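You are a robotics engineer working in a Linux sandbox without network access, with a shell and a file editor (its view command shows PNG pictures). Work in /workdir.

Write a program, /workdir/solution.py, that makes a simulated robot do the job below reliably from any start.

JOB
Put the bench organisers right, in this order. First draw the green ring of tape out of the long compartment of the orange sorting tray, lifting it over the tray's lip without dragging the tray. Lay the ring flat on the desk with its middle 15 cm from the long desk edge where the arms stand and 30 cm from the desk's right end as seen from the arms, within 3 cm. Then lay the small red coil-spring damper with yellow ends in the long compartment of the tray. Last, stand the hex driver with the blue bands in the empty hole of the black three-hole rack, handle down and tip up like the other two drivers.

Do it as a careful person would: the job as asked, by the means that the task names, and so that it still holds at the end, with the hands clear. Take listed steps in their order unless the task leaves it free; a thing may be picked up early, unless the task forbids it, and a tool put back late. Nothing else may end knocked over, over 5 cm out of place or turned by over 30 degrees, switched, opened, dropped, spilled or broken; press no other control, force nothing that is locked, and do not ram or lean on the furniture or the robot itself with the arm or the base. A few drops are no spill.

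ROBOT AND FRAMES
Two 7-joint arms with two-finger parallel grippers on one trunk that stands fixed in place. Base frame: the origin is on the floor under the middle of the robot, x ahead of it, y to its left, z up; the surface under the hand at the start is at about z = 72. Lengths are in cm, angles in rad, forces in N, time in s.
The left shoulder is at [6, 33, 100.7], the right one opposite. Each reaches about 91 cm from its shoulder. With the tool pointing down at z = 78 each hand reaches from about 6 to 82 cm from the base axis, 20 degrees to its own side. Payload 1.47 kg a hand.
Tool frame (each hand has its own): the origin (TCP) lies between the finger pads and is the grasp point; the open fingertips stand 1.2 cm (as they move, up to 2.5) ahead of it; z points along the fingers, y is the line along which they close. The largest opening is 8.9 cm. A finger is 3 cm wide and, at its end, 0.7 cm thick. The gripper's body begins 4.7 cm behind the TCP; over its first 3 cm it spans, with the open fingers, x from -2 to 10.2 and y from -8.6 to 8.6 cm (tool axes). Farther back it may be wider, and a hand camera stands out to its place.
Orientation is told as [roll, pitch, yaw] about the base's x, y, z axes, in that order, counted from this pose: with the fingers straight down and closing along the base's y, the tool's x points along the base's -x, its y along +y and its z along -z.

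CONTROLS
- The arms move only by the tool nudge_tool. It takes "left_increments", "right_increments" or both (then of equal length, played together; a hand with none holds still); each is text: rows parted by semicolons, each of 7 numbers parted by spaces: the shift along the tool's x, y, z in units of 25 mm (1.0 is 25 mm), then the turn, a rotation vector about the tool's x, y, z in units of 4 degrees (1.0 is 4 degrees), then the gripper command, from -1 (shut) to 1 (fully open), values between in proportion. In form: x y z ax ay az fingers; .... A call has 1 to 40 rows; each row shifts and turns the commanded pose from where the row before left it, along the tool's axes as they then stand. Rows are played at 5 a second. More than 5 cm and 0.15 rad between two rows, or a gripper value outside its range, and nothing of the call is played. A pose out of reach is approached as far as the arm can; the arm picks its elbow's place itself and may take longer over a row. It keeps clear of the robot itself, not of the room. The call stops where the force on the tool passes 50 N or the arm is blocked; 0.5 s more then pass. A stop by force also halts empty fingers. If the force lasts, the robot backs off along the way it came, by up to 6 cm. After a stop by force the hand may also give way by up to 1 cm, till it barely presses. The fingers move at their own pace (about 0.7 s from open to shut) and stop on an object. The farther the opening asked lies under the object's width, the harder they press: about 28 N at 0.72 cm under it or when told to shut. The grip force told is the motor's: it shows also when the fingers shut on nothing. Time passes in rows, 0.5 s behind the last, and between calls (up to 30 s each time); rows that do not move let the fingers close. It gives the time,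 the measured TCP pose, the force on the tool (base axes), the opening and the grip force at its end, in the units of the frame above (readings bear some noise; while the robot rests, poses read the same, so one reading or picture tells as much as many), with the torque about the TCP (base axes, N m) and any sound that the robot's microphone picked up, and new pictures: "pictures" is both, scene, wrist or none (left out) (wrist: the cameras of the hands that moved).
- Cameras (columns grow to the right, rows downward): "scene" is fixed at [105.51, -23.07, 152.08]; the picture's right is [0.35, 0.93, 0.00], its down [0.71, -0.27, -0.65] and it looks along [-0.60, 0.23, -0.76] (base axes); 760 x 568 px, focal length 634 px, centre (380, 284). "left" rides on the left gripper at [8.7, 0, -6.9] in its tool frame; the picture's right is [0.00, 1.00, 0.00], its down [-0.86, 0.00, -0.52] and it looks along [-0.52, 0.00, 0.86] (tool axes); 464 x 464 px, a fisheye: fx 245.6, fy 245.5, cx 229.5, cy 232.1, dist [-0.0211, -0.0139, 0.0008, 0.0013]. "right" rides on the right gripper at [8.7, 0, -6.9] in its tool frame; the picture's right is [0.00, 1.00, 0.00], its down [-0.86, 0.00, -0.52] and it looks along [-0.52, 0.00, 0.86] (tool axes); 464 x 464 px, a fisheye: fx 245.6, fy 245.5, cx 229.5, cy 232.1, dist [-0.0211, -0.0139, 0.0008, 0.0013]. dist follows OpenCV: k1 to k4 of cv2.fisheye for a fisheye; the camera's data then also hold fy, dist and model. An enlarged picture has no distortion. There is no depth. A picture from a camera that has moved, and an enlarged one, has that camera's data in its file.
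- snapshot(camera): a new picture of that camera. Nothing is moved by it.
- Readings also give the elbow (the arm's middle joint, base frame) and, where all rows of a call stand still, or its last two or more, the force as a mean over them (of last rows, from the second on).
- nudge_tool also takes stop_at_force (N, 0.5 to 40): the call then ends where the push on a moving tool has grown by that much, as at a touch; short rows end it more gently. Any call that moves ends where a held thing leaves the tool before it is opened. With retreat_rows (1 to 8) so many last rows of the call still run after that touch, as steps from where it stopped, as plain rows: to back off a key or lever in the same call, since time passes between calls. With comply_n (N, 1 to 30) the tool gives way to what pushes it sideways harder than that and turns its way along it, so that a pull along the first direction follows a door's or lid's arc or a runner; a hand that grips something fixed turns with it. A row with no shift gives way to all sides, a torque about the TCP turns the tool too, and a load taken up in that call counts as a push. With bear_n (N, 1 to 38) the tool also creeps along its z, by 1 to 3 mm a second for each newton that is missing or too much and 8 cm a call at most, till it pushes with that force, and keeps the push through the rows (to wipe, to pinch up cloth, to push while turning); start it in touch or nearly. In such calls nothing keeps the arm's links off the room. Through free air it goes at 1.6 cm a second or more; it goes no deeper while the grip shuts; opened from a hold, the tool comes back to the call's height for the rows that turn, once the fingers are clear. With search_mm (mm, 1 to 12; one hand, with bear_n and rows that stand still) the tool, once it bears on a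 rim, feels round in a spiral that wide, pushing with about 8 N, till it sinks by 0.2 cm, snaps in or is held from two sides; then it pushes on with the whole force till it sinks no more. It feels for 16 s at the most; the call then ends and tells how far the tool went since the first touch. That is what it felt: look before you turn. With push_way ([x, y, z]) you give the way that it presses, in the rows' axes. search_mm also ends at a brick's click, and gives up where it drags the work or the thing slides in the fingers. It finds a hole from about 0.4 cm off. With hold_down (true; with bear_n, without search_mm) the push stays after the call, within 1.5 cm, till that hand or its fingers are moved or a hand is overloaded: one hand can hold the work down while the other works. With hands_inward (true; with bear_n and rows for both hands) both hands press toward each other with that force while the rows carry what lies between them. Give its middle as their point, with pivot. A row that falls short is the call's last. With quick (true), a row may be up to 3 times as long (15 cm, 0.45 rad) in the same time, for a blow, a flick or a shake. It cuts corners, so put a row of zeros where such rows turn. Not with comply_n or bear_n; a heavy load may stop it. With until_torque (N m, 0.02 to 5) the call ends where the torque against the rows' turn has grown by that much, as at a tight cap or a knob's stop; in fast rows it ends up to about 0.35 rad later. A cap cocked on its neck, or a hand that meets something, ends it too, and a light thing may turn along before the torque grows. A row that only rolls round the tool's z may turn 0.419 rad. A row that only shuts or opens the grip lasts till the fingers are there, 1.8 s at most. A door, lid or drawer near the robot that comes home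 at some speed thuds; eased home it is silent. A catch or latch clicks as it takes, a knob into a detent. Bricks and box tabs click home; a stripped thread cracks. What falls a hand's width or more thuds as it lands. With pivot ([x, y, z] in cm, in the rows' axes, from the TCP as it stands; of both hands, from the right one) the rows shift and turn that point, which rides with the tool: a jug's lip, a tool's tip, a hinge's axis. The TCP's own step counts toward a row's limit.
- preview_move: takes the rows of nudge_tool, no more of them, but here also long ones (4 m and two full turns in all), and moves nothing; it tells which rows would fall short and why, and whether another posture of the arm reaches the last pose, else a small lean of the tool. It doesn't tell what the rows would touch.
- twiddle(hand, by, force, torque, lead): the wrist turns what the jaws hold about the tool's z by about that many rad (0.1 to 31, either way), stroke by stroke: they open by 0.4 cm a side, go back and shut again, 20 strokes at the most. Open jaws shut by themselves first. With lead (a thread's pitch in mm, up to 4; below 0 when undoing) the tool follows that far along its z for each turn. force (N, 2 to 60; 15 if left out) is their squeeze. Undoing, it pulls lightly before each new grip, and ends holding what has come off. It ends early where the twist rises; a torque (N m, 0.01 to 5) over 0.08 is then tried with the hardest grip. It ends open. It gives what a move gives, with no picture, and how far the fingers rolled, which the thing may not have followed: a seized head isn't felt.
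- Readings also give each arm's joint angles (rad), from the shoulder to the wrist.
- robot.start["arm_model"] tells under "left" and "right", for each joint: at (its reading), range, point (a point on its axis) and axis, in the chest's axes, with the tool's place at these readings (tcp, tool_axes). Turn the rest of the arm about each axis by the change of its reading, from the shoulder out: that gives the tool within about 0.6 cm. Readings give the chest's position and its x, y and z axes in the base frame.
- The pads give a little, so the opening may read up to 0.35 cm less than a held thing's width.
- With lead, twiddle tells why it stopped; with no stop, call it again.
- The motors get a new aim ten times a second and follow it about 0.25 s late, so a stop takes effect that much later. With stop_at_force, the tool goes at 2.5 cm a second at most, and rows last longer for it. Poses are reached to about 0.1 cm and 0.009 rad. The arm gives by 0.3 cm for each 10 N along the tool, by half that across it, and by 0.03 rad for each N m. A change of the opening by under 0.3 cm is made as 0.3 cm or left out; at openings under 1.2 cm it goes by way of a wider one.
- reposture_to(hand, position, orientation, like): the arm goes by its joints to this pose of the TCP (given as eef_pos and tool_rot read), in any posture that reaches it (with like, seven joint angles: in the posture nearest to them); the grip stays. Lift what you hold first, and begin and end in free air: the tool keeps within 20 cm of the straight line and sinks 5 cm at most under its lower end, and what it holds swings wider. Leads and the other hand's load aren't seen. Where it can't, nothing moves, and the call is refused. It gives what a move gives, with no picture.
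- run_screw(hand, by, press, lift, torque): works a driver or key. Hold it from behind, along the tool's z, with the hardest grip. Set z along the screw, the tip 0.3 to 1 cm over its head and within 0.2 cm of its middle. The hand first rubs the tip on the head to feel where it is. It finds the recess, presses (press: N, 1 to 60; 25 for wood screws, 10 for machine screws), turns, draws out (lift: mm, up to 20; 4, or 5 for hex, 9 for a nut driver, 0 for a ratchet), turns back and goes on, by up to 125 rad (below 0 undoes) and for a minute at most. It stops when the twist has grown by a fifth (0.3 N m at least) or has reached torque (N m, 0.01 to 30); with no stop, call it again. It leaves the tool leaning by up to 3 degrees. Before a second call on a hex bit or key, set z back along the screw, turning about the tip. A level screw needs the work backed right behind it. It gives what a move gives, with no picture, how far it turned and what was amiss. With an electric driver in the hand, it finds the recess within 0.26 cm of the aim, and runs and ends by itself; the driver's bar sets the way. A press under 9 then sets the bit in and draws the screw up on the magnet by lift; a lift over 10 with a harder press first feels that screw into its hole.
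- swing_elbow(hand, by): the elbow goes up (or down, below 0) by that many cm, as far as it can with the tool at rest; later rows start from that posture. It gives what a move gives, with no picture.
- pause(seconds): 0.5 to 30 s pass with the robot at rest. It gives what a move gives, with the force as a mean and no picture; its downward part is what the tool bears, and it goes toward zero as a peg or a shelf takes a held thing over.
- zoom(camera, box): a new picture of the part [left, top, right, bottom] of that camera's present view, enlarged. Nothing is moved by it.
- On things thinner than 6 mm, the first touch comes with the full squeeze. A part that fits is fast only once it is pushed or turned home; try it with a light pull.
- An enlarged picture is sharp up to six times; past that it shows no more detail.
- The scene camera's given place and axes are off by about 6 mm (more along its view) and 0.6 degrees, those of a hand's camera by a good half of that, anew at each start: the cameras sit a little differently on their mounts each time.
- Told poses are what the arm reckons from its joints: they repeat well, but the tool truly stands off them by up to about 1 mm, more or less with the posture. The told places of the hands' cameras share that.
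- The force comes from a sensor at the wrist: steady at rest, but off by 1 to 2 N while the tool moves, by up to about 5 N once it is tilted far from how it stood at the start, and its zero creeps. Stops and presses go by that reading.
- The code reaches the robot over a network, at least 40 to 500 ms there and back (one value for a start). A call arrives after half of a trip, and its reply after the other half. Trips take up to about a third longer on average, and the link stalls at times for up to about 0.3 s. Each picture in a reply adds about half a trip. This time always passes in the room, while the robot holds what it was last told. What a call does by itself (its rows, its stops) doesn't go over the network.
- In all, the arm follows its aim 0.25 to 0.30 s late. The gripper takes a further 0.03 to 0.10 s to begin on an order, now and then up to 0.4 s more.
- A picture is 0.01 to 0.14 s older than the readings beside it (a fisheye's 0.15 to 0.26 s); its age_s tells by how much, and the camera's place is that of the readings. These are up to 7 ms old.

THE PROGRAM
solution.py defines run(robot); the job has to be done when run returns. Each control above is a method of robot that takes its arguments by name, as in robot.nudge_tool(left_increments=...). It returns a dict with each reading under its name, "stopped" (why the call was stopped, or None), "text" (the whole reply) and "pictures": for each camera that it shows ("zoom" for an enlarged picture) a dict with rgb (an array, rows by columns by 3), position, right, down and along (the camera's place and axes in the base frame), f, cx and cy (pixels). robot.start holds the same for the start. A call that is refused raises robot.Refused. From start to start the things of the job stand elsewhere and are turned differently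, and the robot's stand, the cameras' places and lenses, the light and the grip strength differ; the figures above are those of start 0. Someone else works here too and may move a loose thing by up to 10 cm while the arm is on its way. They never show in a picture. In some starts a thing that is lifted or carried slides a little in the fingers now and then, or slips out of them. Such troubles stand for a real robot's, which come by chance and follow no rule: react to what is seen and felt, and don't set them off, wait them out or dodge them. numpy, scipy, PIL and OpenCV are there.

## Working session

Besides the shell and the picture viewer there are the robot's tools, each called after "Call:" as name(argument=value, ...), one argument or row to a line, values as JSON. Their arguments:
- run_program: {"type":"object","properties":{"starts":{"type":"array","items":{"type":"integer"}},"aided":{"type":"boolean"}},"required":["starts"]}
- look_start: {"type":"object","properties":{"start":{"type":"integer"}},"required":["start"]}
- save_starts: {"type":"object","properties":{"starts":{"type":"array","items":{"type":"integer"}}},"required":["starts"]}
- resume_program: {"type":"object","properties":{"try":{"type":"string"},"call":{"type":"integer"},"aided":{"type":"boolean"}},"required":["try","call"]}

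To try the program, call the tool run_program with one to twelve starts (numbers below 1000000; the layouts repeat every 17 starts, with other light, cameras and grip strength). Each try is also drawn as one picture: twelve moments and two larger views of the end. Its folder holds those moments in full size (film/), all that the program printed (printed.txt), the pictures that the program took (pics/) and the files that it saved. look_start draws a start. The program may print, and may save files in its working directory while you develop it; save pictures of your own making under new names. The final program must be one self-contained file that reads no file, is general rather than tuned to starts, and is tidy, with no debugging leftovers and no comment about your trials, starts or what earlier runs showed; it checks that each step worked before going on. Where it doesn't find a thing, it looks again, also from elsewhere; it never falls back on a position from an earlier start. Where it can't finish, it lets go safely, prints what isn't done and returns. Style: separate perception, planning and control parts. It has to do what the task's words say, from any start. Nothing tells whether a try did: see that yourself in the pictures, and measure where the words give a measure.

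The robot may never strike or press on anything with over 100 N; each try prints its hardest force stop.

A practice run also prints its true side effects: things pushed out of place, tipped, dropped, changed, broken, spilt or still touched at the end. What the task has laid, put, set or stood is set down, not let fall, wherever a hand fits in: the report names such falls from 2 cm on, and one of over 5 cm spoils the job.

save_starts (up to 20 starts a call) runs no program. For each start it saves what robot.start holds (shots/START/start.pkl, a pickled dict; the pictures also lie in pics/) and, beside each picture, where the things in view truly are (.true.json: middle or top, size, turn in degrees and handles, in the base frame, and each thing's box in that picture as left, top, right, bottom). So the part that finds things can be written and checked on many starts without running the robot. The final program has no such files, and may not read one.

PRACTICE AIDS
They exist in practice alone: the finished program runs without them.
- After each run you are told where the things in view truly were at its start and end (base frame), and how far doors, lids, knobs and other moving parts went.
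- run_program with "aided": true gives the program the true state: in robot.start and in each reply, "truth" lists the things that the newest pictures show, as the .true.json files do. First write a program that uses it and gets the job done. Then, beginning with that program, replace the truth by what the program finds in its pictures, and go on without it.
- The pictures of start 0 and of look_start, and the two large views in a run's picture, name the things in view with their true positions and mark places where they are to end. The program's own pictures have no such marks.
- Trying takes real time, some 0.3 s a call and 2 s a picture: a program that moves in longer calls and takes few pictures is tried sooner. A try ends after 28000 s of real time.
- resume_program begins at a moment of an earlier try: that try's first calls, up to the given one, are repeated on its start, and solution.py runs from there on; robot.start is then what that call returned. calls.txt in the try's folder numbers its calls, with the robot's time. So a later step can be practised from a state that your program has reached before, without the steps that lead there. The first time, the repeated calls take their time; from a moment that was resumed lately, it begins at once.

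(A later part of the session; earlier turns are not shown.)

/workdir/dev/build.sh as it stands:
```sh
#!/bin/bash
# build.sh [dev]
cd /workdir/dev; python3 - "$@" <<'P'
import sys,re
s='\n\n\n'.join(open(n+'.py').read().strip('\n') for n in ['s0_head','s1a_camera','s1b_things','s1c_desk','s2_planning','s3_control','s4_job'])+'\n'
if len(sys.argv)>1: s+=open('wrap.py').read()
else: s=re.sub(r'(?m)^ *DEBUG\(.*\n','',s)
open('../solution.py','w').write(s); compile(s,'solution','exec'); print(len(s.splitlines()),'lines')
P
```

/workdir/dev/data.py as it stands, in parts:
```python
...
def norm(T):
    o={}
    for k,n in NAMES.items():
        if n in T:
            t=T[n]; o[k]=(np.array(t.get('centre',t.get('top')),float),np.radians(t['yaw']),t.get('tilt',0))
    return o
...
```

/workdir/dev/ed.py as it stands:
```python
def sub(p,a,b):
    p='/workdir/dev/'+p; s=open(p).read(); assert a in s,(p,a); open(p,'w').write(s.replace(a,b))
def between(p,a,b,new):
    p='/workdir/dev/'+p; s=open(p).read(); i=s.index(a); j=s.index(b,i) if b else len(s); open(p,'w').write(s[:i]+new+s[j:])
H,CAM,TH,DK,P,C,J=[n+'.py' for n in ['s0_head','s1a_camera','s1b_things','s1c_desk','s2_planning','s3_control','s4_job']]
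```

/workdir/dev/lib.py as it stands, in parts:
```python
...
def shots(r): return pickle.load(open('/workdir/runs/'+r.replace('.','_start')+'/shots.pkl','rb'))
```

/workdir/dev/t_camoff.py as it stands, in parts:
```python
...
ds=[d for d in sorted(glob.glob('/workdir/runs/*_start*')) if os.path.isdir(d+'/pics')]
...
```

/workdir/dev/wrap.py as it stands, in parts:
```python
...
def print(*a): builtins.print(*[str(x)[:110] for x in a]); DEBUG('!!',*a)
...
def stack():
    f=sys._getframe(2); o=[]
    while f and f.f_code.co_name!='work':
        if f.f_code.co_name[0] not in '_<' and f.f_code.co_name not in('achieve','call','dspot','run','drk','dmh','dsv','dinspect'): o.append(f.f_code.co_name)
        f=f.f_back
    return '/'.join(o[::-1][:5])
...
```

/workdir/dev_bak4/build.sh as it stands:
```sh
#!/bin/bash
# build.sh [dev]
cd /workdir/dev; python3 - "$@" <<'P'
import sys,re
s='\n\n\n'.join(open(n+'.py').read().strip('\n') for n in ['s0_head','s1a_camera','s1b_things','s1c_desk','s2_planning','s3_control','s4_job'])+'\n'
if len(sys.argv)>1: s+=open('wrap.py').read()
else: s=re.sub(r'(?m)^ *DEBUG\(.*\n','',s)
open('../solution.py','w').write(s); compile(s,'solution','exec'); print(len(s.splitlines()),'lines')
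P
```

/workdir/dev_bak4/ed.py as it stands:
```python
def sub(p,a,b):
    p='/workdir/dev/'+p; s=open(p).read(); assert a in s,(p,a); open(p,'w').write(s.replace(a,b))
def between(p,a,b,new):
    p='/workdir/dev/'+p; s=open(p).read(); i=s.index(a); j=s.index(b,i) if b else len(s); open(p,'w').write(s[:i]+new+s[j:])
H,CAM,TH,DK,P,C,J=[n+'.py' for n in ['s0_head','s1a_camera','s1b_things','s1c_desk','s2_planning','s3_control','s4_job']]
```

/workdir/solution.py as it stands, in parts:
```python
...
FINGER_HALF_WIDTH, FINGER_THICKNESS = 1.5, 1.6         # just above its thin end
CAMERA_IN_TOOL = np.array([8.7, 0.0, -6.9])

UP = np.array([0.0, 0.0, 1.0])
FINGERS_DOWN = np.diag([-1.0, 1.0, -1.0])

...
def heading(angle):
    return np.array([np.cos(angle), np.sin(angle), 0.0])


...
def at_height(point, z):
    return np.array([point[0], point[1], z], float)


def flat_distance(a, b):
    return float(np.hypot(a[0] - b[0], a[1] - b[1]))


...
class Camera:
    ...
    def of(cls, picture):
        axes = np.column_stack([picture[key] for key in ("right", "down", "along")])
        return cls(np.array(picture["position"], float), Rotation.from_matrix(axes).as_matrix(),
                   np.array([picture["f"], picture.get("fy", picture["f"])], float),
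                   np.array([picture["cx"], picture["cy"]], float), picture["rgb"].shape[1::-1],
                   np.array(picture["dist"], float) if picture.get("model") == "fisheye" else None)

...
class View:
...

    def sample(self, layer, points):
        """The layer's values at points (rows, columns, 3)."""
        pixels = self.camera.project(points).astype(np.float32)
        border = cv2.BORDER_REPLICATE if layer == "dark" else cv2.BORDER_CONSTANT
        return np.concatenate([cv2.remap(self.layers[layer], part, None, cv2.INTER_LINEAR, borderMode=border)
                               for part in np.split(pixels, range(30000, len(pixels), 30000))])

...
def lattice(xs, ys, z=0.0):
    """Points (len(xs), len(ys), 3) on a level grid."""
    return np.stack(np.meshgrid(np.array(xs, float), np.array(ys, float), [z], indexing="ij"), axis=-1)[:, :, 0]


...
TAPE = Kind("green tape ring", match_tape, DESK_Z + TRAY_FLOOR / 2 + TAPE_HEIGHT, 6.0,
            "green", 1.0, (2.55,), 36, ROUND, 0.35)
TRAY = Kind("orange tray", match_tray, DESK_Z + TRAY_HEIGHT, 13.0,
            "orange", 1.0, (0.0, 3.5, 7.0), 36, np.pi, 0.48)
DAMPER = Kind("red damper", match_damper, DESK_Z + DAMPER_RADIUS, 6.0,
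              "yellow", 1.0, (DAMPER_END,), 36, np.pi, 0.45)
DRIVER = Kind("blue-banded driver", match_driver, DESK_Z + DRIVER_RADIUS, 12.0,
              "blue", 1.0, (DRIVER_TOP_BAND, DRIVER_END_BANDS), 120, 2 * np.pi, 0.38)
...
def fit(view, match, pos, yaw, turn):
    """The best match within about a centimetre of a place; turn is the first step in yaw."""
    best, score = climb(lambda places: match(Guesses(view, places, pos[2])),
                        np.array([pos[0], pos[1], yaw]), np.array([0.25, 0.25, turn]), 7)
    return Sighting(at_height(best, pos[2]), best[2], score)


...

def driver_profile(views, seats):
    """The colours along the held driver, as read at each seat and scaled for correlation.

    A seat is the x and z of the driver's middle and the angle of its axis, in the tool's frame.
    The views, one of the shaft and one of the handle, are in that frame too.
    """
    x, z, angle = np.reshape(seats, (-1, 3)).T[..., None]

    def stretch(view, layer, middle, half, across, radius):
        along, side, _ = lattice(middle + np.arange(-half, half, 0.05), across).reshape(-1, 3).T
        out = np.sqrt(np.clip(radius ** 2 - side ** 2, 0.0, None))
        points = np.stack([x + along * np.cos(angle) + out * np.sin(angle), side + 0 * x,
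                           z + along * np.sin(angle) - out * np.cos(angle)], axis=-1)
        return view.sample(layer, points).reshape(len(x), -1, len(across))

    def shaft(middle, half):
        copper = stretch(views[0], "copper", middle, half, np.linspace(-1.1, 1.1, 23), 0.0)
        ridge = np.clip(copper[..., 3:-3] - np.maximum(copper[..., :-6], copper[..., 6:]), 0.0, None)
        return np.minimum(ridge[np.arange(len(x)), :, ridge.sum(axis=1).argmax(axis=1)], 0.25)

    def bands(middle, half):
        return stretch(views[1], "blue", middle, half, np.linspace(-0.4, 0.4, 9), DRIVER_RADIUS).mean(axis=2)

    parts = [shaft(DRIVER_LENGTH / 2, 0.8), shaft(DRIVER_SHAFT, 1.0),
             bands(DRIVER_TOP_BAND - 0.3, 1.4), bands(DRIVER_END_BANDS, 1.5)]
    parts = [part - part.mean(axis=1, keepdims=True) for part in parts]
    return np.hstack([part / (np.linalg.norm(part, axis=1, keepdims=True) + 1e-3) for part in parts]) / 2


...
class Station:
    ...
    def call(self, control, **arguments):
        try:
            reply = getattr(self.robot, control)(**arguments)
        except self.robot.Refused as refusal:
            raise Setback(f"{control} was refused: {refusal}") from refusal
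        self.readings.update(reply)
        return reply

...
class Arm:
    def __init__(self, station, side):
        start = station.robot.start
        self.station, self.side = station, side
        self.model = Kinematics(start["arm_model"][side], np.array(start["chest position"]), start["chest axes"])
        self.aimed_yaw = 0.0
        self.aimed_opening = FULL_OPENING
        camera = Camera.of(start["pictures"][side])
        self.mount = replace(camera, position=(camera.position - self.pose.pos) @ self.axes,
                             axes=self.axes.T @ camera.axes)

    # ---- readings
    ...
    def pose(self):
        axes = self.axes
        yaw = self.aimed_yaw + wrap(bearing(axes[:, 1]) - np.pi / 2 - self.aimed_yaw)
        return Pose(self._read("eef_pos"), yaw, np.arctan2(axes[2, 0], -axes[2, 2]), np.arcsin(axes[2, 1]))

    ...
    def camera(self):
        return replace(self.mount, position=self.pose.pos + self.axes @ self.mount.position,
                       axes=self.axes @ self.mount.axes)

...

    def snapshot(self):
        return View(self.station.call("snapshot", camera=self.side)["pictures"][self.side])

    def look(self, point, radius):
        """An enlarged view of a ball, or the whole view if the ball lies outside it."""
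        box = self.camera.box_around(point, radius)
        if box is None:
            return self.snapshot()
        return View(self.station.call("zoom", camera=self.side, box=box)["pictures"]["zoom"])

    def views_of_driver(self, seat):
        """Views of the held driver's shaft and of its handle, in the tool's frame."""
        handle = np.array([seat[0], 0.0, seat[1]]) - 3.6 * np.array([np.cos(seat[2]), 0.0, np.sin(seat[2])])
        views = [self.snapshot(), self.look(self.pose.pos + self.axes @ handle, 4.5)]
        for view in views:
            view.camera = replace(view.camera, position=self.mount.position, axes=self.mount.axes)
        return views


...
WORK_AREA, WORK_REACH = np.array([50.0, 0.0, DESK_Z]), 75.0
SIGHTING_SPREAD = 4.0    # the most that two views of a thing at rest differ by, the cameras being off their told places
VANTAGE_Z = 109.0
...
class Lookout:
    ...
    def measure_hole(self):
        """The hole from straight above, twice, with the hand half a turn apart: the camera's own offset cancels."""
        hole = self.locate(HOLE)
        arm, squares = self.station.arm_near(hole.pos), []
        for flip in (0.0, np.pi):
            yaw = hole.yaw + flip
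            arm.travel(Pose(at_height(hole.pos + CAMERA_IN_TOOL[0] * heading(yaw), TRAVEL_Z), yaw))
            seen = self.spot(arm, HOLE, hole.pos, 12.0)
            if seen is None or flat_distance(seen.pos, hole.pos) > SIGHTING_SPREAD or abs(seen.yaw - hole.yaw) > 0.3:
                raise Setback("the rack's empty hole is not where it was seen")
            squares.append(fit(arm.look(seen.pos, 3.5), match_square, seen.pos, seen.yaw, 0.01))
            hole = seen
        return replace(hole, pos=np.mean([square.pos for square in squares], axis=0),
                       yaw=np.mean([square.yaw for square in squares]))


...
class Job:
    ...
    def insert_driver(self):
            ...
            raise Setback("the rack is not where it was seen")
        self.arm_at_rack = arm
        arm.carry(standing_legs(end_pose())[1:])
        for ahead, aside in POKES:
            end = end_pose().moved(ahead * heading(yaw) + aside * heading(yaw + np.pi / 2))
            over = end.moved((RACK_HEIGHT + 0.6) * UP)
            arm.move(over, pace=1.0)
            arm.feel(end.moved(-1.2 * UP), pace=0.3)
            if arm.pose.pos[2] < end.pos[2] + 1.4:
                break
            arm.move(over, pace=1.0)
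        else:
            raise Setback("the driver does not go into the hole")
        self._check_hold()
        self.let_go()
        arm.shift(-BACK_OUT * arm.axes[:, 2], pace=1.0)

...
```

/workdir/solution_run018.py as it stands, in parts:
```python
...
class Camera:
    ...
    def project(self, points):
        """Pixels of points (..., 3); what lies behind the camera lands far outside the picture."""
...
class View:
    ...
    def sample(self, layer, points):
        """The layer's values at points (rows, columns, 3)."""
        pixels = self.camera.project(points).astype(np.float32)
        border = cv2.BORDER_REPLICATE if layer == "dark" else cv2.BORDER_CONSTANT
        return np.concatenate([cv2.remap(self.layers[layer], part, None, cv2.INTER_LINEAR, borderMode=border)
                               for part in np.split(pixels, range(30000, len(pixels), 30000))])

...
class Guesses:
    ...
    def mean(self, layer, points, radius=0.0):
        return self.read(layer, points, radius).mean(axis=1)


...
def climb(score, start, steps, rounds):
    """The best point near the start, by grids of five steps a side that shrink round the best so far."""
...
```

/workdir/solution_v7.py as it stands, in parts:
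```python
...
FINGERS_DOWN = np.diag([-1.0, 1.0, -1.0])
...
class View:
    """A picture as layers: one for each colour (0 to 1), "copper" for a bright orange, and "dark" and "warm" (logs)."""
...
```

View /workdir/dev/tile_f.png

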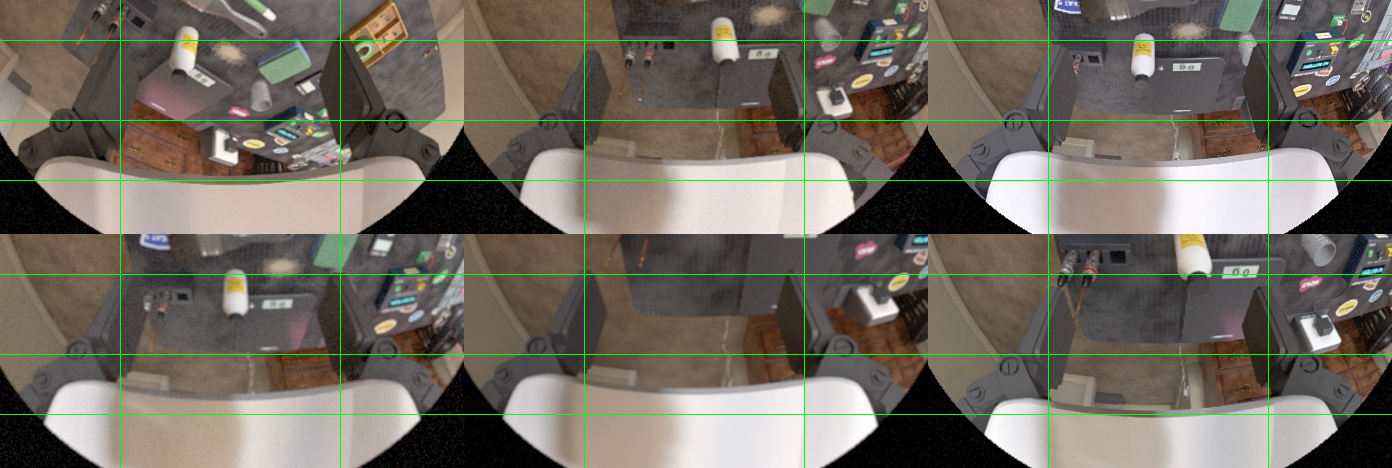

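```bash
cd /workdir && cat > dev/t_body.py <<'P'
import sys,json,glob,os,numpy as np,cv2,pickle
sys.path.insert(0,'/workdir')
from solution_v7 import *
np.set_printoptions(precision=2,suppress=True,linewidth=160)
def load(j):
    p=json.load(open(j)); p['rgb']=cv2.imread(j[:-4]+'png')[...,::-1].copy(); return p
def starts():
    S={}
    for d in sorted(glob.glob('/workdir/runs/*_start*')):
        if os.path.exists(d+'/pics/000_left.json') and not os.path.basename(d).startswith('037'):
            try: n=int(d.split('start')[1])
            except: continue
            S[n]=d
    return S
NOM=dict(position=[8.7,0,-6.9],right=[0,1,0],down=[-0.8562,0,-0.5166],along=[-0.5166,0,0.8562])
def toolview(d,c):
    p=load(f'{d}/pics/000_{c}.json'); p.update(NOM); return View(p),p
if __name__=='__main__':
    S=starts(); print(len(S)); acc=[]; tiles=[]
    for n,d in S.items():
        for c in ('left','right'):
            v,p=toolview(d,c); acc.append(v.layers['dark']); tiles.append(cv2.resize(p['rgb'][340:,:,::-1],None,fx=0.3,fy=0.3,interpolation=cv2.INTER_AREA))
    m=np.median(acc,axis=0); m=np.clip(255*(1-m/3),0,255).astype(np.uint8)
    big=cv2.resize(m[330:],None,fx=3,fy=3,interpolation=cv2.INTER_CUBIC)
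    while len(tiles)%10: tiles.append(tiles[0]*0)
    T=np.vstack([np.hstack(tiles[i:i+10]) for i in range(0,len(tiles),10)])
    T=cv2.resize(T,(big.shape[1],T.shape[0]))
    cv2.imwrite('/workdir/dev/tile_f.png',np.vstack([cv2.cvtColor(big,cv2.COLOR_GRAY2BGR),T]))
    s=pickle.load(open('/workdir/shots/0/start.pkl','rb'))
    for c in('left','right'):
        R=Rotation.from_euler('xyz',s[c+'_tool_rot']).as_matrix()@FINGERS_DOWN; p=s['pictures'][c]
        print(np.round(R.T@(np.array(p['position'])-s[c+'_eef_pos']),3).tolist(),np.round(R.T@np.array(p['along']),4).tolist())
P
python3 dev/t_body.py
```

```text
101
[8.686, 0.07, -6.957] [-0.5171, 0.002, 0.8558]
[8.61, -0.094, -6.94] [-0.5176, 0.0025, 0.8556]
```

View /workdir/dev/tile_f.png

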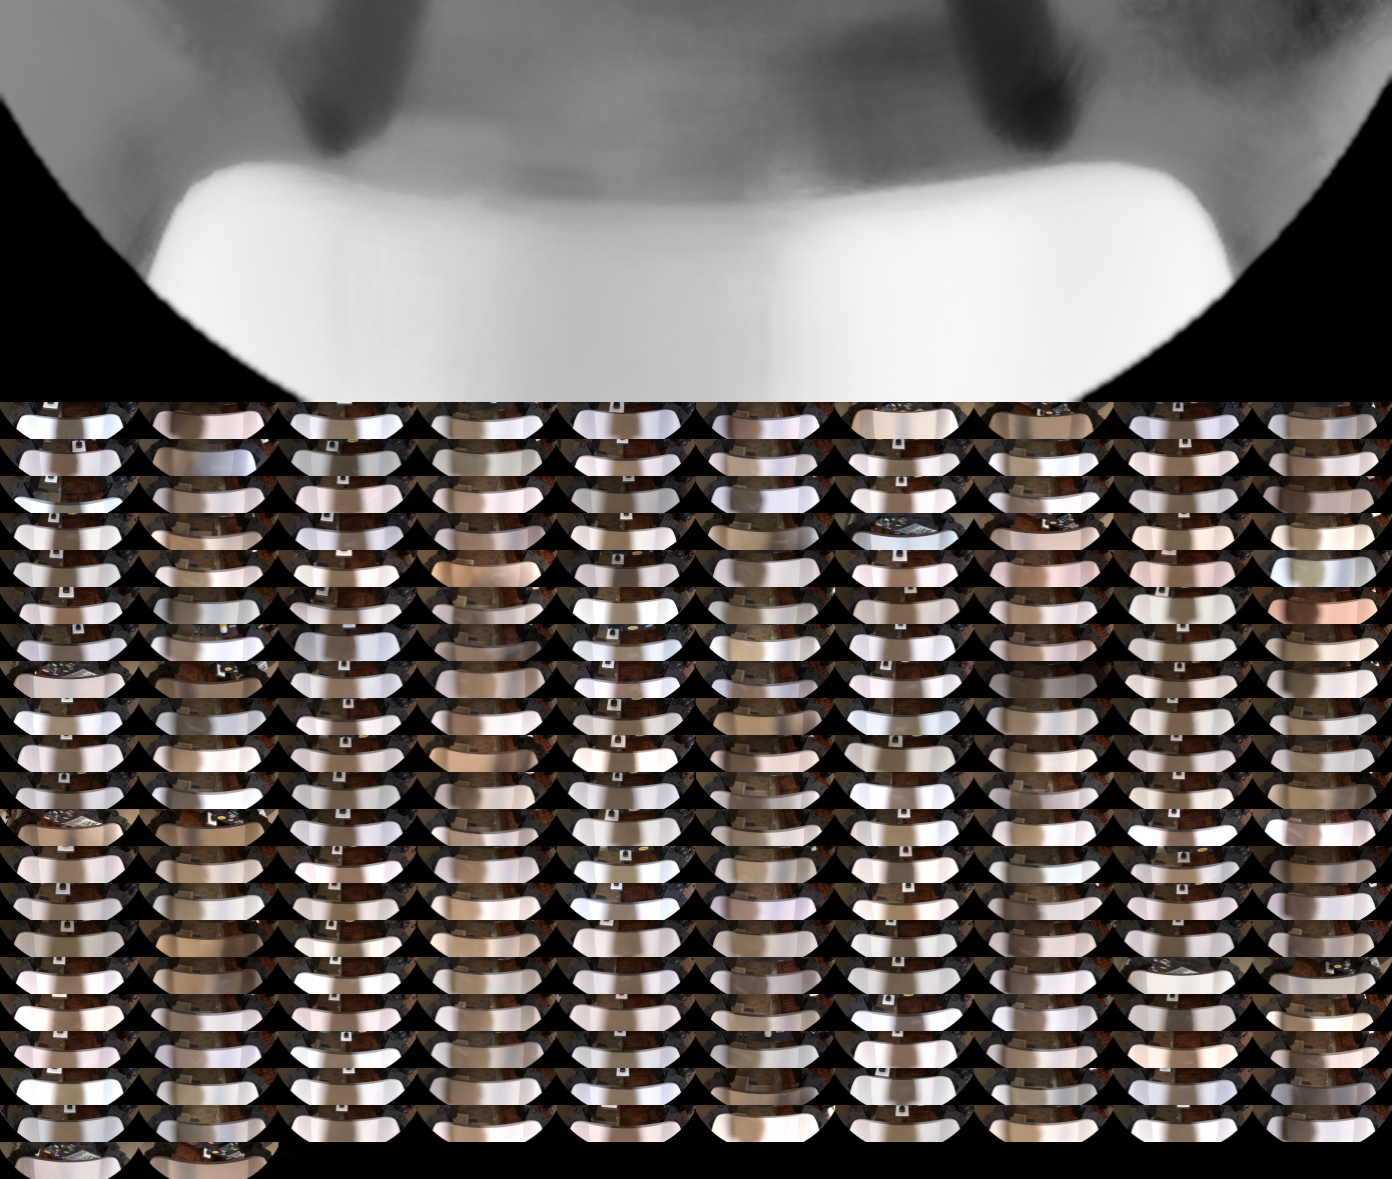

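```bash
cd /workdir && cat > dev/t_body2.py <<'P'
from t_body import *
from scipy.optimize import least_squares
S=starts(); V={(n,c):toolview(d,c)[0] for n,d in S.items() for c in ('left','right')}
cam=next(iter(V.values())).camera
X0=2.0
def back(px):
    r=least_squares(lambda yz:cam.project([X0,*yz])-px,[0,-5]); return r.x
for p in [(148,278),(165,225),(185,192),(210,171),(250,162),(300,168),(400,190),(550,203),(690,207),(850,195),(1000,173),(1090,162),(1150,170),(1195,200),(1218,240),(1231,280)]:
    print(p,back(np.array([p[0]/3,330+p[1]/3])))
# rectified pictures of the face
ys=np.arange(-7,7,0.02); zs=np.arange(-3.5,-7.5,-0.02)
P=np.stack(np.broadcast_arrays(X0,ys[None],zs[:,None]),-1)
ims=[]
for k in [(70,'right'),(73,'right'),(94,'right'),(96,'right'),(99,'right'),(61,'right'),(0,'left'),(0,'right')]:
    px=cam.project(P).astype(np.float32); im=cv2.remap(cv2.imread(f'{S[k[0]]}/pics/000_{k[1]}.png'),px,None,cv2.INTER_CUBIC)
    ims.append((255*(im/255.)**0.7).astype(np.uint8))
cv2.imwrite('/workdir/dev/tile_f.png',np.vstack([np.hstack(ims[i:i+2]) for i in range(0,8,2)]))
P
cd dev && python3 t_body2.py
```

```text
(148, 278) [-5.26 -6.57]
(165, 225) [-5.24 -5.86]
(185, 192) [-5.12 -5.37]
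(210, 171) [-4.9  -5.01]
(250, 162) [-4.45 -4.74]
(300, 168) [-3.85 -4.65]
(400, 190) [-2.72 -4.64]
(550, 203) [-1.26 -4.56]
(690, 207) [ 0.01 -4.54]
(850, 195) [ 1.48 -4.49]
(1000, 173) [ 3.  -4.5]
(1090, 162) [ 4.01 -4.62]
(1150, 170) [ 4.69 -4.93]
(1195, 200) [ 5.13 -5.48]
(1218, 240) [ 5.26 -6.06]
(1231, 280) [ 5.28 -6.61]
```

View /workdir/dev/tile_f.png

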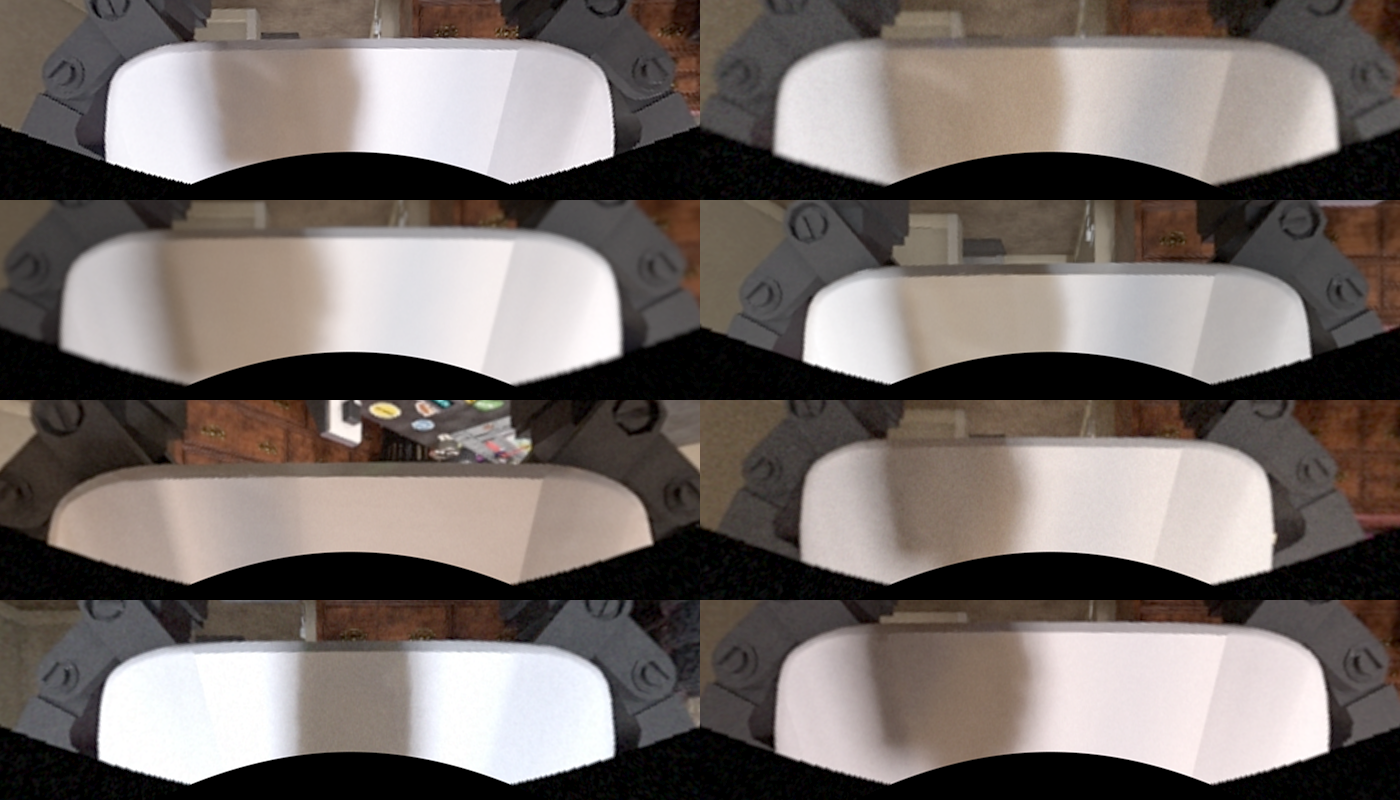

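```bash
cd /workdir && cat > dev/t_body3.py <<'P'
from t_body import *
from scipy.optimize import minimize
S=starts(); V={(n,c):toolview(d,c)[0] for n,d in S.items() for c in ('left','right')}
def outline(par,grow):
    X,W,Z,a,b=par
    t=np.linspace(-0.2,np.pi/2,14)
    half=np.c_[np.full(len(t),X),W-a+(a+grow)*np.cos(t.clip(0)),Z-b+(b+grow)*np.sin(t)]
    return np.vstack([half,half*[1,-1,1]])
def score(v,par,ds):
    step=sum(np.sign(g)*v.sample('dark',outline(par,g)[None]-ds[:,None]) for g in(-0.12,-0.04,0.04,0.12))/2
    return np.sqrt(step.clip(0,1.5)).mean(axis=1)
def est(v,par):
    return climb(lambda ds:score(v,par,ds),*seed(v,par),6)
G=np.stack(np.meshgrid(np.arange(-1.5,1.51,0.15),np.arange(-0.9,0.91,0.1),np.arange(-1.5,1.51,0.1)),-1).reshape(-1,3)
def seed(v,par): return G[np.argmax(score(v,par,G))],np.array([0.08,0.05,0.05])
if __name__=='__main__':
    par=np.array([2.0,5.25,-4.5,1.85,1.45]); K=list(V)
    D=np.array([est(V[k],par)[0] for k in K])
    for it in range(3):
        m=D.mean(0); 
        par[1]=par[1]*(8.7-2)/(8.7-2+m[0]); par[2]-=m[2]
        D=np.array([climb(lambda ds:score(V[k],par,ds),d-m*[1,0,1],np.array([0.08,0.05,0.05]),6)[0] for k,d in zip(K,D)])
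        f=lambda p:-np.mean([score(V[k],[2,*p],d[None])[0] for k,d in zip(K,D)])
        r=minimize(f,par[1:],method='Nelder-Mead',options=dict(xatol=0.005,fatol=1e-4,initial_simplex=par[1:]+np.vstack([np.zeros(4),np.diag([.05,.05,.2,.2])]))); par[1:]=r.x
        print(par,-r.fun,'mean',D.mean(0),'std',D.std(0))
    R=[est(V[k],par) for k in K]; D=np.array([r[0] for r in R]); sc=np.array([r[1] for r in R])
    print('scores',np.sort(sc)[:8],np.median(sc))
    A=np.array([NOM['right'],NOM['down'],NOM['along']])
    for c in('left','right'):
        i=[k[1]==c for k in K]; print(c,'mean',D[i].mean(0),'cam-frame std',(D[i]@A.T).std(0),'max',np.abs(D[i]@A.T).max(0))
    print(np.corrcoef((D@A.T).T))
    pickle.dump((par,dict(zip(K,D))),open('body.pkl','wb'))
P
cd dev && time python3 t_body3.py && cat >> t_camoff.py <<'P'
import pickle
pickle.dump(R,open('/workdir/dev/holeerr.pkl','wb'))
P
python3 t_camoff.py >/dev/null; python3 - <<'P'
import pickle,numpy as np
np.set_printoptions(precision=2,suppress=True)
R=pickle.load(open('/workdir/dev/holeerr.pkl','rb')); par,D=pickle.load(open('/workdir/dev/body.pkl','rb'))
ns=[n for n in R if (n,'right') in D and n not in (0,1,3,5,10,14)]
E=np.array([R[n][0] for n in ns]); d=np.array([D[n,'right'] for n in ns])
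A=np.c_[d,np.ones(len(d))]; c=np.linalg.lstsq(A,E,rcond=None)[0]; print(c.T,'resid',(E-A@c).std(0),'before',E.std(0)); print(D[99,'right'],D[61,'right'])
P
```

```text
[ 2.    5.27 -4.52  1.84  1.21] 1.086471596868736 mean [ 0.   -0.   -0.02] std [0.26 0.21 0.36]
[ 2.    5.27 -4.5   1.84  1.21] 1.0892680061318722 mean [-0. -0. -0.] std [0.26 0.21 0.36]
[ 2.    5.27 -4.5   1.84  1.21] 1.089259342876802 mean [-0. -0.  0.] std [0.26 0.21 0.36]
scores [0.95 0.97 1.   1.   1.   1.01 1.01 1.01] 1.0976386270225325
left mean [ 0.03 -0.   -0.03] cam-frame std [0.21 0.22 0.37] max [0.69 0.53 0.89]
right mean [-0.03 -0.    0.03] cam-frame std [0.22 0.22 0.39] max [0.59 0.49 0.92]
[[ 1.    0.08 -0.04]
 [ 0.08  1.   -0.09]
 [-0.04 -0.09  1.  ]]
[[-1.   -0.02 -0.    0.08]
 [ 0.03 -0.83 -0.   -0.05]] resid [0.11 0.12] before [0.3  0.21]
[-0.86  0.    0.55] [ 0.79  0.31 -0.52]
real	1m36.895s
user	1m25.637s
sys	0m12.871s
```

```bash
cd /workdir/dev && python3 - <<'P'
import pickle,numpy as np
from scipy.spatial.transform import Rotation
FD=np.diag([-1.,1,-1]); o=[]
for k in range(17):
    s=pickle.load(open(f'/workdir/shots/{k}/start.pkl','rb')); r=[]
    for c in('left','right'):
        R=Rotation.from_euler('xyz',s[c+'_tool_rot']).as_matrix()@FD; p=s['pictures'][c]
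        r+=list(R.T@(np.array(p['position'])-s[c+'_eef_pos']))
    o.append(r)
print(np.round(np.mean(o,0),3),np.round(np.std(o,0),3))
S=pickle.load(open('/workdir/runs/033_start54/shots.pkl','rb'))
for s in S[3:30]:
    if s['cam']=='right':
        pos,R,_=s['tools']['right']; print(np.round(R.T@(np.array(s['pic']['position'])-pos),2),end=' ')
P
echo; grep -h "\*moved" /workdir/runs/0[12]*/log.txt | grep -v "feel\|set_fingers\|lift\|let_go\|insert_driver\|put_back\|/lay/\|carry" | awk '{print $2,$3}' | sort | uniq -c | sort -rn | head; grep -h "\*moved" /workdir/runs/0[12]*/log.txt | grep "take/\(run\|swing\|move\)\|take/[a-z]* " | grep -v "feel\|set_fingers" | cut -c1-130 | head -24; tail -c 1500 s1c_desk.py | head -5; grep -n "^# Perception" s1*.py
```

```text
[ 8.665  0.017 -6.957  8.655 -0.029 -6.924] [0.047 0.049 0.014 0.086 0.056 0.03 ]
[ 8.68  0.07 -6.92] [ 8.72  0.05 -6.92] [ 8.59  0.06 -6.89] [ 8.74  0.1  -6.95] [ 8.69 -0.03 -6.92] [ 8.62  0.02 -6.91] [ 8.72  0.03 -6.95] [ 8.69  0.07 -6.93] [ 8.69  0.06 -6.94] [ 8.65 -0.1  -7.  ] [ 8.66 -0.09 -6.99] [ 8.57 -0.25 -7.04] 
     11 blue banded
      8 insulating tape
      2 red banded
   *moved blue banded hex driver [ 38.  -17.8  72.8] -110.0 -> [ 40.6 -23.8  72.8] -112.0 90 stand_driver/take/move 159.3
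   *moved red banded hex driver [ 63.  -32.   80.8] -90.0 -> [ 63.  -32.3  80.8] -89.0 2 stand_driver/take/move 365.9
   *moved blue banded hex driver [ 30.4 -17.   72.8] -90.0 -> [ 28.2 -25.5  72.8] -87.0 90 stand_driver/take/move 112.7
   *moved blue banded hex driver [ 30.4 -22.   72.8] -90.0 -> [ 35.1 -25.9  72.8] -91.0 90 stand_driver/take/move 108.8
   *moved blue banded hex driver [ 35.4 -22.   72.8] -90.0 -> [ 34.2 -28.8  72.8] -83.0 90 stand_driver/take/move 82.2
   *moved blue banded hex driver [ 35.4 -17.   72.8] -90.0 -> [ 39.  -21.5  72.8] -90.0 90 stand_driver/take/move 95.2
   *moved blue banded hex driver [ 30.4 -17.   72.8] -90.0 -> [ 36.9 -16.9  72.8] -90.0 90 stand_driver/take/move 94.1
   *moved blue banded hex driver [ 38.6 -19.9  72.8] -160.0 -> [ 37.1 -24.8  72.8] -160.0 90 stand_driver/take/move 111.4
   *moved blue banded hex driver [ 37.  -25.1  72.8] -160.0 -> [ 36.9 -25.5  72.8] -160.0 90 stand_driver/take/move 112.9
   *moved insulating tape [36.7 -6.  72.9] -86.0 -> [30.8 -5.7 73. ] -86.0 0 lay_tape/take/move 47.1
   *moved insulating tape [36.4  0.7 74.1] -91.0 -> [31.  -3.7 73.3] -16.0 7 lay_tape/take/move 48.2
   *moved insulating tape [41.4  4.3 72.9] -91.0 -> [35.3  0.8 72.9] -82.0 0 lay_tape/take/move 55.7
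- out * np.cos(angle)], axis=-1)
        return view.sample(layer, points).reshape(len(x), -1, len(across))

    def shaft(middle, half):
        copper = stretch(views[0], "copper", middle, half, np.linspace(-1.1, 1.1, 23), 0.0)
s1a_camera.py:2:# Perception: cameras and pictures
s1b_things.py:49:# Perception: finding the things
s1c_desk.py:2:# Perception: the desk's edges, and the driver's seat in the fingers
```

```bash
cd /workdir/dev && python3 - <<'P'
from ed import *
sub(H,'''CAMERA_IN_TOOL = np.array([8.7, 0.0, -6.9])
''','''CAMERA_IN_TOOL = np.array([8.7, 0.0, -6.9])
BODY_FACE, BODY_HALF_WIDTH, BODY_FRONT = 2.0, 5.27, -4.5       # x, y and z of the gripper's white body
BODY_CORNER = (1.84, 1.21)                             # the half axes of its rounded front corners
''')
sub(DK,"# Perception: the desk's edges, and the driver's seat in the fingers","# Perception: the desk's edges, the camera's place on the hand, and the driver's seat in the fingers")
sub(DK,'def driver_profile(views, seats):','''def body_corners(margin):
    """Points round the two front corners of the gripper's body, in the tool's frame."""
    (wide, deep), angle = BODY_CORNER, np.linspace(-0.2, np.pi / 2, 14)
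    corner = np.column_stack([np.full(len(angle), BODY_FACE),
                              BODY_HALF_WIDTH - wide + (wide + margin) * np.cos(angle.clip(0.0)),
                              BODY_FRONT - deep + (deep + margin) * np.sin(angle)])
    return np.vstack([corner, corner * [1, -1, 1]])


def find_camera_offset(view):
    """How far a hand's camera sits off its told place, by where it sees the white body against the dark fingers.

    The view and the offset are in the tool's frame. The offset is zero if the body does not show clearly.
    """
    def score(offsets):
        step = sum(np.sign(margin) * view.sample("dark", body_corners(margin) - offsets[:, None])
                   for margin in (-0.12, -0.04, 0.04, 0.12)) / 2
        return np.sqrt(step.clip(0.0, 1.5)).mean(axis=1)

    span = np.arange(-1.5, 1.6, 0.15)
    starts = np.stack(np.meshgrid(span, span, span), axis=-1).reshape(-1, 3)
    offset, clarity = climb(score, starts[np.argmax(score(starts))], np.full(3, 0.07), 6)
    return offset if clarity > 0.75 else np.zeros(3)


def driver_profile(views, seats):''')
sub(CAM,'''    def sample(self, layer, points):''','''    def placed(self, position, axes):
        """Puts the camera at another place, or into another frame."""
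        self.camera = replace(self.camera, position=position, axes=axes)
        return self

    def sample(self, layer, points):''')
sub(C,'''        camera = Camera.of(start["pictures"][side])
        self.mount = replace(camera, position=(camera.position - self.pose.pos) @ self.axes,
                             axes=self.axes.T @ camera.axes)
''','''        view = View(start["pictures"][side])
        self.camera_offset = find_camera_offset(view.placed(CAMERA_IN_TOOL, self.axes.T @ view.camera.axes))
        self.mount = replace(view.camera, position=CAMERA_IN_TOOL + self.camera_offset)
''')
sub(C,'''    def snapshot(self):
        return View(self.station.call("snapshot", camera=self.side)["pictures"][self.side])
''','''    def _view(self, picture):
        view = View(picture)
        return view.placed(view.camera.position + self.axes @ self.camera_offset, view.camera.axes)

    def snapshot(self):
        return self._view(self.station.call("snapshot", camera=self.side)["pictures"][self.side])
''')
sub(C,'return View(self.station.call("zoom"','return self._view(self.station.call("zoom"')
sub(C,'''        for view in views:
            view.camera = replace(view.camera, position=self.mount.position, axes=self.mount.axes)
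        return views
''','''        return [view.placed(self.mount.position, self.mount.axes) for view in views]
''')
sub(J,'SIGHTING_SPREAD = 4.0    # the most that two views of a thing at rest differ by, the cameras being off their told places','SIGHTING_SPREAD = 4.0    # two sightings of a thing at rest lie closer together than this')
sub(J,'twice, with the hand half a turn apart: the camera\'s own offset cancels.','twice, with the hand half a turn apart: the camera\'s own error cancels.')
sub(J,'if arm.pose.pos[2] < end.pos[2] + 1.4:','if arm.pose.pos[2] < end.pos[2] + 1.7:')
P
./build.sh; awk 'length>120' ../solution.py; cp ../solution.py ../solution_v8.py; cp ../solution_v7.py ../solution.py
cat > t_cal.py <<'P'
import sys,json,glob,os,numpy as np,cv2,pickle,time
sys.path.insert(0,'/workdir')
from solution_v8 import *
from multiprocessing import Pool
from t_body import starts,load,NOM
np.set_printoptions(precision=2,suppress=True,linewidth=160)
TT={}
for k in range(17):
    for c in ('left','right','scene'):
        for t in json.load(open(f'/workdir/shots/{k}/pics/000_{c}.true.json'))['things']:
            if 'centre' in t or t['name']=='left rack hole': TT[k,t['name']]=(np.array(t.get('centre',t.get('top'))),np.radians(t['yaw']) if 'yaw' in t else 0)
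    if (k,'sorting tray') not in TT:
        p,y=TT[k,'insulating tape']; TT[k,'sorting tray']=(p-3.7*heading(y+np.pi/2),y)
A=np.array([NOM['right'],NOM['down'],NOM['along']]).T
def one(a):
    n,d=a; off={}
    for c in('left','right'): off[c]=find_camera_offset(View(load(f'{d}/pics/000_{c}.json')).placed(CAMERA_IN_TOOL,A))
    out=[]
    for j in sorted(glob.glob(d+'/pics/*_right.json')+glob.glob(d+'/pics/*_left.json'))[2:12]:
        c=j.split('_')[-1][:-5]; p=load(j); v=View(p); pos,ax=v.camera.position,v.camera.axes; R=ax@A.T
        for kind,name in((TRAY,'sorting tray'),(TAPE,'insulating tape'),(DAMPER,'spare damper'),(DRIVER,'blue banded hex driver')):
            t,y=TT[n%17,name]; t=at_height(t,kind.z); y+=0 if kind is DAMPER else np.pi/2 if kind is TRAY else -np.pi/2
            px=v.camera.project(t)
            if flat_distance(pos,t)>32 or px.min()<50 or px[0]>414 or px[1]>330: continue
            r=[]
            for o in(0,1):
                v.placed(pos+o*R@off[c],ax); s=fit(v,kind.match,t,y,0.02)
                q=max(fit(v,kind.match,t+dd,y+np.pi/2,0.02).score for dd in lattice([-1,1],[-1,1]).reshape(-1,3)) if kind is TRAY else 0
                r+=[flat_distance(s.pos,t),s.score,q]
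            out.append((kind.name,pos[2]>105,n,*r))
    return n,off,out
if __name__=='__main__':
    R=Pool(2).map(one,list(starts().items()))
    par,D=pickle.load(open('body.pkl','rb'))
    print('vs fine search',np.abs([off[c]-D[n,c] for n,off,_ in R for c in off]).max(0))
    print('worst',[(n,c[0],np.round(off[c],1).tolist()) for _,n,c,off in sorted([(-np.linalg.norm(off[c]),n,c,off) for n,off,_ in R for c in off],key=lambda x:x[0])[:10]])
    O=[o for _,_,out in R for o in out]
    for name in sorted({o[0] for o in O}):
        for hi in(True,False):
            a=np.array([o[2:] for o in O if o[0]==name and o[1]==hi and max(o[4],o[7])>0.45])
            if not len(a): continue
            print(name,'far' if hi else 'near',len(a),'err med/95 before',np.percentile(a[:,1],[50,95]),'after',np.percentile(a[:,4],[50,95]),'score 5/50',np.percentile(a[:,2],[5,50]),np.percentile(a[:,5],[5,50]))
            if 'tray' in name: print('    margin over quarter turn, lowest: before',np.sort(a[:,2]-a[:,3])[:5],'after',np.sort(a[:,5]-a[:,6])[:5],'turned scores',np.sort(a[:,6])[-5:])
P
time python3 t_cal.py
```

```text
1560 linesTraceback (most recent call last):
  File "<stdin>", line 34, in <module>
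  File "/workdir/dev/ed.py", line 2, in sub
    p='/workdir/dev/'+p; s=open(p).read(); assert a in s,(p,a); open(p,'w').write(s.replace(a,b))
                                                  ^^^^^^
AssertionError: ('/workdir/dev/s1a_camera.py', '    def sample(self, layer, points):')
multiprocessing.pool.RemoteTraceback: 
"""
Traceback (most recent call last):
  File "/workdir/dev/t_cal.py", line 17, in one
    for c in('left','right'): off[c]=find_camera_offset(View(load(f'{d}/pics/000_{c}.json')).placed(CAMERA_IN_TOOL,A))
                                                        ^^^^^^^^^^^^^^^^^^^^^^^^^^^^^^^^^^^^^^^^^^^
AttributeError: 'View' object has no attribute 'placed'
"""

The above exception was the direct cause of the following exception:

Traceback (most recent call last):
  File "/workdir/dev/t_cal.py", line 33, in <module>
    R=Pool(2).map(one,list(starts().items()))
AttributeError: 'View' object has no attribute 'placed'

real	0m0.707s
user	0m1.035s
sys	0m0.107s
```

```bash
cd /workdir/dev && python3 - <<'P'
from ed import *
sub(TH,'''    def sample(self, layer, points):''','''    def placed(self, position, axes):
        """Puts the camera at another place, or into another frame."""
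        self.camera = replace(self.camera, position=position, axes=axes)
        return self

    def sample(self, layer, points):''')
sub(C,'''        camera = Camera.of(start["pictures"][side])
        self.mount = replace(camera, position=(camera.position - self.pose.pos) @ self.axes,
                             axes=self.axes.T @ camera.axes)
''','''        view = View(start["pictures"][side])
        self.camera_offset = find_camera_offset(view.placed(CAMERA_IN_TOOL, self.axes.T @ view.camera.axes))
        self.mount = replace(view.camera, position=CAMERA_IN_TOOL + self.camera_offset)
''')
sub(C,'''    def snapshot(self):
        return View(self.station.call("snapshot", camera=self.side)["pictures"][self.side])
''','''    def _view(self, picture):
        view = View(picture)
        return view.placed(view.camera.position + self.axes @ self.camera_offset, view.camera.axes)

    def snapshot(self):
        return self._view(self.station.call("snapshot", camera=self.side)["pictures"][self.side])
''')
sub(C,'return View(self.station.call("zoom"','return self._view(self.station.call("zoom"')
sub(C,'''        for view in views:
            view.camera = replace(view.camera, position=self.mount.position, axes=self.mount.axes)
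        return views
''','''        return [view.placed(self.mount.position, self.mount.axes) for view in views]
''')
sub(J,'SIGHTING_SPREAD = 4.0    # the most that two views of a thing at rest differ by, the cameras being off their told places','SIGHTING_SPREAD = 4.0    # two sightings of a thing at rest lie closer together than this')
sub(J,'twice, with the hand half a turn apart: the camera\'s own offset cancels.','twice, with the hand half a turn apart: the camera\'s own error cancels.')
sub(J,'if arm.pose.pos[2] < end.pos[2] + 1.4:','if arm.pose.pos[2] < end.pos[2] + 1.7:')
P
./build.sh; awk 'length>120' ../solution.py; cp ../solution.py ../solution_v8.py; cp ../solution_v7.py ../solution.py; time python3 t_cal.py
```

```text
1567 lines
vs fine search [0.01 0.01 0.02]
worst [(18, 'r', [0.4, 0.6, -0.8]), (99, 'r', [-0.9, -0.0, 0.6]), (24, 'l', [-0.0, 0.1, 1.0]), (61, 'r', [0.8, 0.3, -0.5]), (5, 'r', [0.2, -0.2, -0.9]), (14, 'l', [0.1, -0.1, -0.9]), (75, 'l', [0.5, -0.2, -0.7]), (96, 'l', [0.2, 0.2, -0.8]), (18, 'l', [0.6, -0.1, -0.6]), (34, 'l', [0.1, 0.0, -0.8])]
blue-banded driver far 93 err med/95 before [0.45 0.73] after [0.35 0.61] score 5/50 [0.46 0.54] [0.46 0.54]
blue-banded driver near 107 err med/95 before [0.37 0.78] after [0.23 0.44] score 5/50 [0.49 0.61] [0.5  0.61]
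green tape ring far 118 err med/95 before [0.4  0.78] after [0.27 0.5 ] score 5/50 [0.73 0.86] [0.76 0.86]
green tape ring near 199 err med/95 before [0.3  0.63] after [0.15 0.31] score 5/50 [0.73 1.  ] [0.78 1.  ]
orange tray far 254 err med/95 before [0.46 0.79] after [0.44 0.71] score 5/50 [0.54 0.64] [0.55 0.64]
    margin over quarter turn, lowest: before [0.03 0.04 0.04 0.04 0.05] after [0.04 0.06 0.06 0.06 0.07] turned scores [0.5  0.51 0.51 0.51 0.51]
orange tray near 411 err med/95 before [0.33 0.67] after [0.14 0.35] score 5/50 [0.54 0.72] [0.64 0.78]
    margin over quarter turn, lowest: before [-0.1  -0.08 -0.06 -0.01 -0.01] after [-0.    0.09  0.1   0.1   0.1 ] turned scores [0.55 0.55 0.55 0.56 0.57]
red damper far 169 err med/95 before [0.36 0.9 ] after [0.29 0.58] score 5/50 [0.68 0.9 ] [0.69 0.9 ]
red damper near 221 err med/95 before [0.34 0.65] after [0.16 0.37] score 5/50 [0.95 1.17] [0.99 1.18]
real	2m20.759s
user	4m27.063s
sys	0m7.116s
```

```bash
cd /workdir && grep -v "^rep" runs/037_start1/log.txt | sed -n 38,58p | cut -c1-200
```

```text
   spot 17 green tape ring 0.904 [45.65  9.57] 332.9 err [ 1.55 -0.33]
   spot 18 orange tray 0.499 [41.05  9.94] -0.0 err [ 1.05 -0.06]
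   rank 6 [(4.13, 'l', 0.0), (4.24, 'l', 0.0), (4.26, 'r', 0.0), (4.32, 'r', 0.0)] 1.382
nud l [45.7  9.5 83.9] [-0.8  1.   1.5  2.2 -1.1  1.2  1.3] 7.99 119.5 lay_tape/take/move 
   !! Setback: the green tape ring is not where it was seen
nud l [45.6  9.5 97. ] [-0.9  0.9  1.8  2.  -0.9  1.5  1.2] 7.99 122.3 recover/rise/shift 
nud l [45.6  9.5 97. ] [-0.9  0.9  1.8  2.  -0.9  1.5  1.2] 8.88 123.5 recover/set_fingers 
nud r [ 32.  -55.  103.6] [ 0.5 -0.9 -0.9  2.2 -0.6  1.6 -2.4] 8.88 124.6 recover/set_fingers 
   spot 20 orange tray 0.509 [41.69  9.37] -0.5 err [ 1.69 -0.66]
   rank 2 [(14.29, 'r', 2.5), (14.9, 'l', 2.5)] 0.471
nud r [44.6  9.4 84.1] [ 1.   0.4 -0.3  2.1  1.5  0.7 -2.1] 2.87 145.1 lay_tape/take/move 
   insp 21 green tape ring 0.682 [44.32  9.74 74.1 ] 332.9 err [ 0.22 -0.16]
nud r [46.6  9.  78.4] [ 0.9  0.5 -0.3  2.   1.6  0.7 -2.2] 2.87 147.3 lay_tape/take/move 
   insp 22 green tape ring 0.732 [44.45  9.78 74.1 ] 332.9 err [ 0.35 -0.12]
nud r [46.7  9.  78.2] [ 0.9  0.5 -0.3  2.   1.6  0.7 -2.2] 2.87 149.0 lay_tape/take/move 
nud r [46.7  9.  75.9] [ 0.9  0.6 -0.3  2.   1.7  0.7 -2.3] 2.87 152.5 lay_tape/take/feel 
nud r [46.7  9.  75.9] [ 0.9  0.6 -0.3  2.   1.7  0.7 -2.3] 1.91 158.3 lay_tape/take/set_fingers 
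   *held insulating tape [-1.38 -2.39  2.34] -86.0 0 1.91 158.3
nud r [46.6  9.  78.8] [ 0.9  0.5 -0.3  2.   1.6  0.7 -2.2] 1.91 159.7 lay_tape/lift/move 
   *moved comp [43.9 10.  72.4] -90.0 -> [43.8 10.  75.2] -90.0 None lay_tape/lift/move 159.7
   *moved sorting tray [40.2 10.  73.1] -90.0 -> [40.1 10.  75.8] -90.0 1 lay_tape/lift/move 159.7
```

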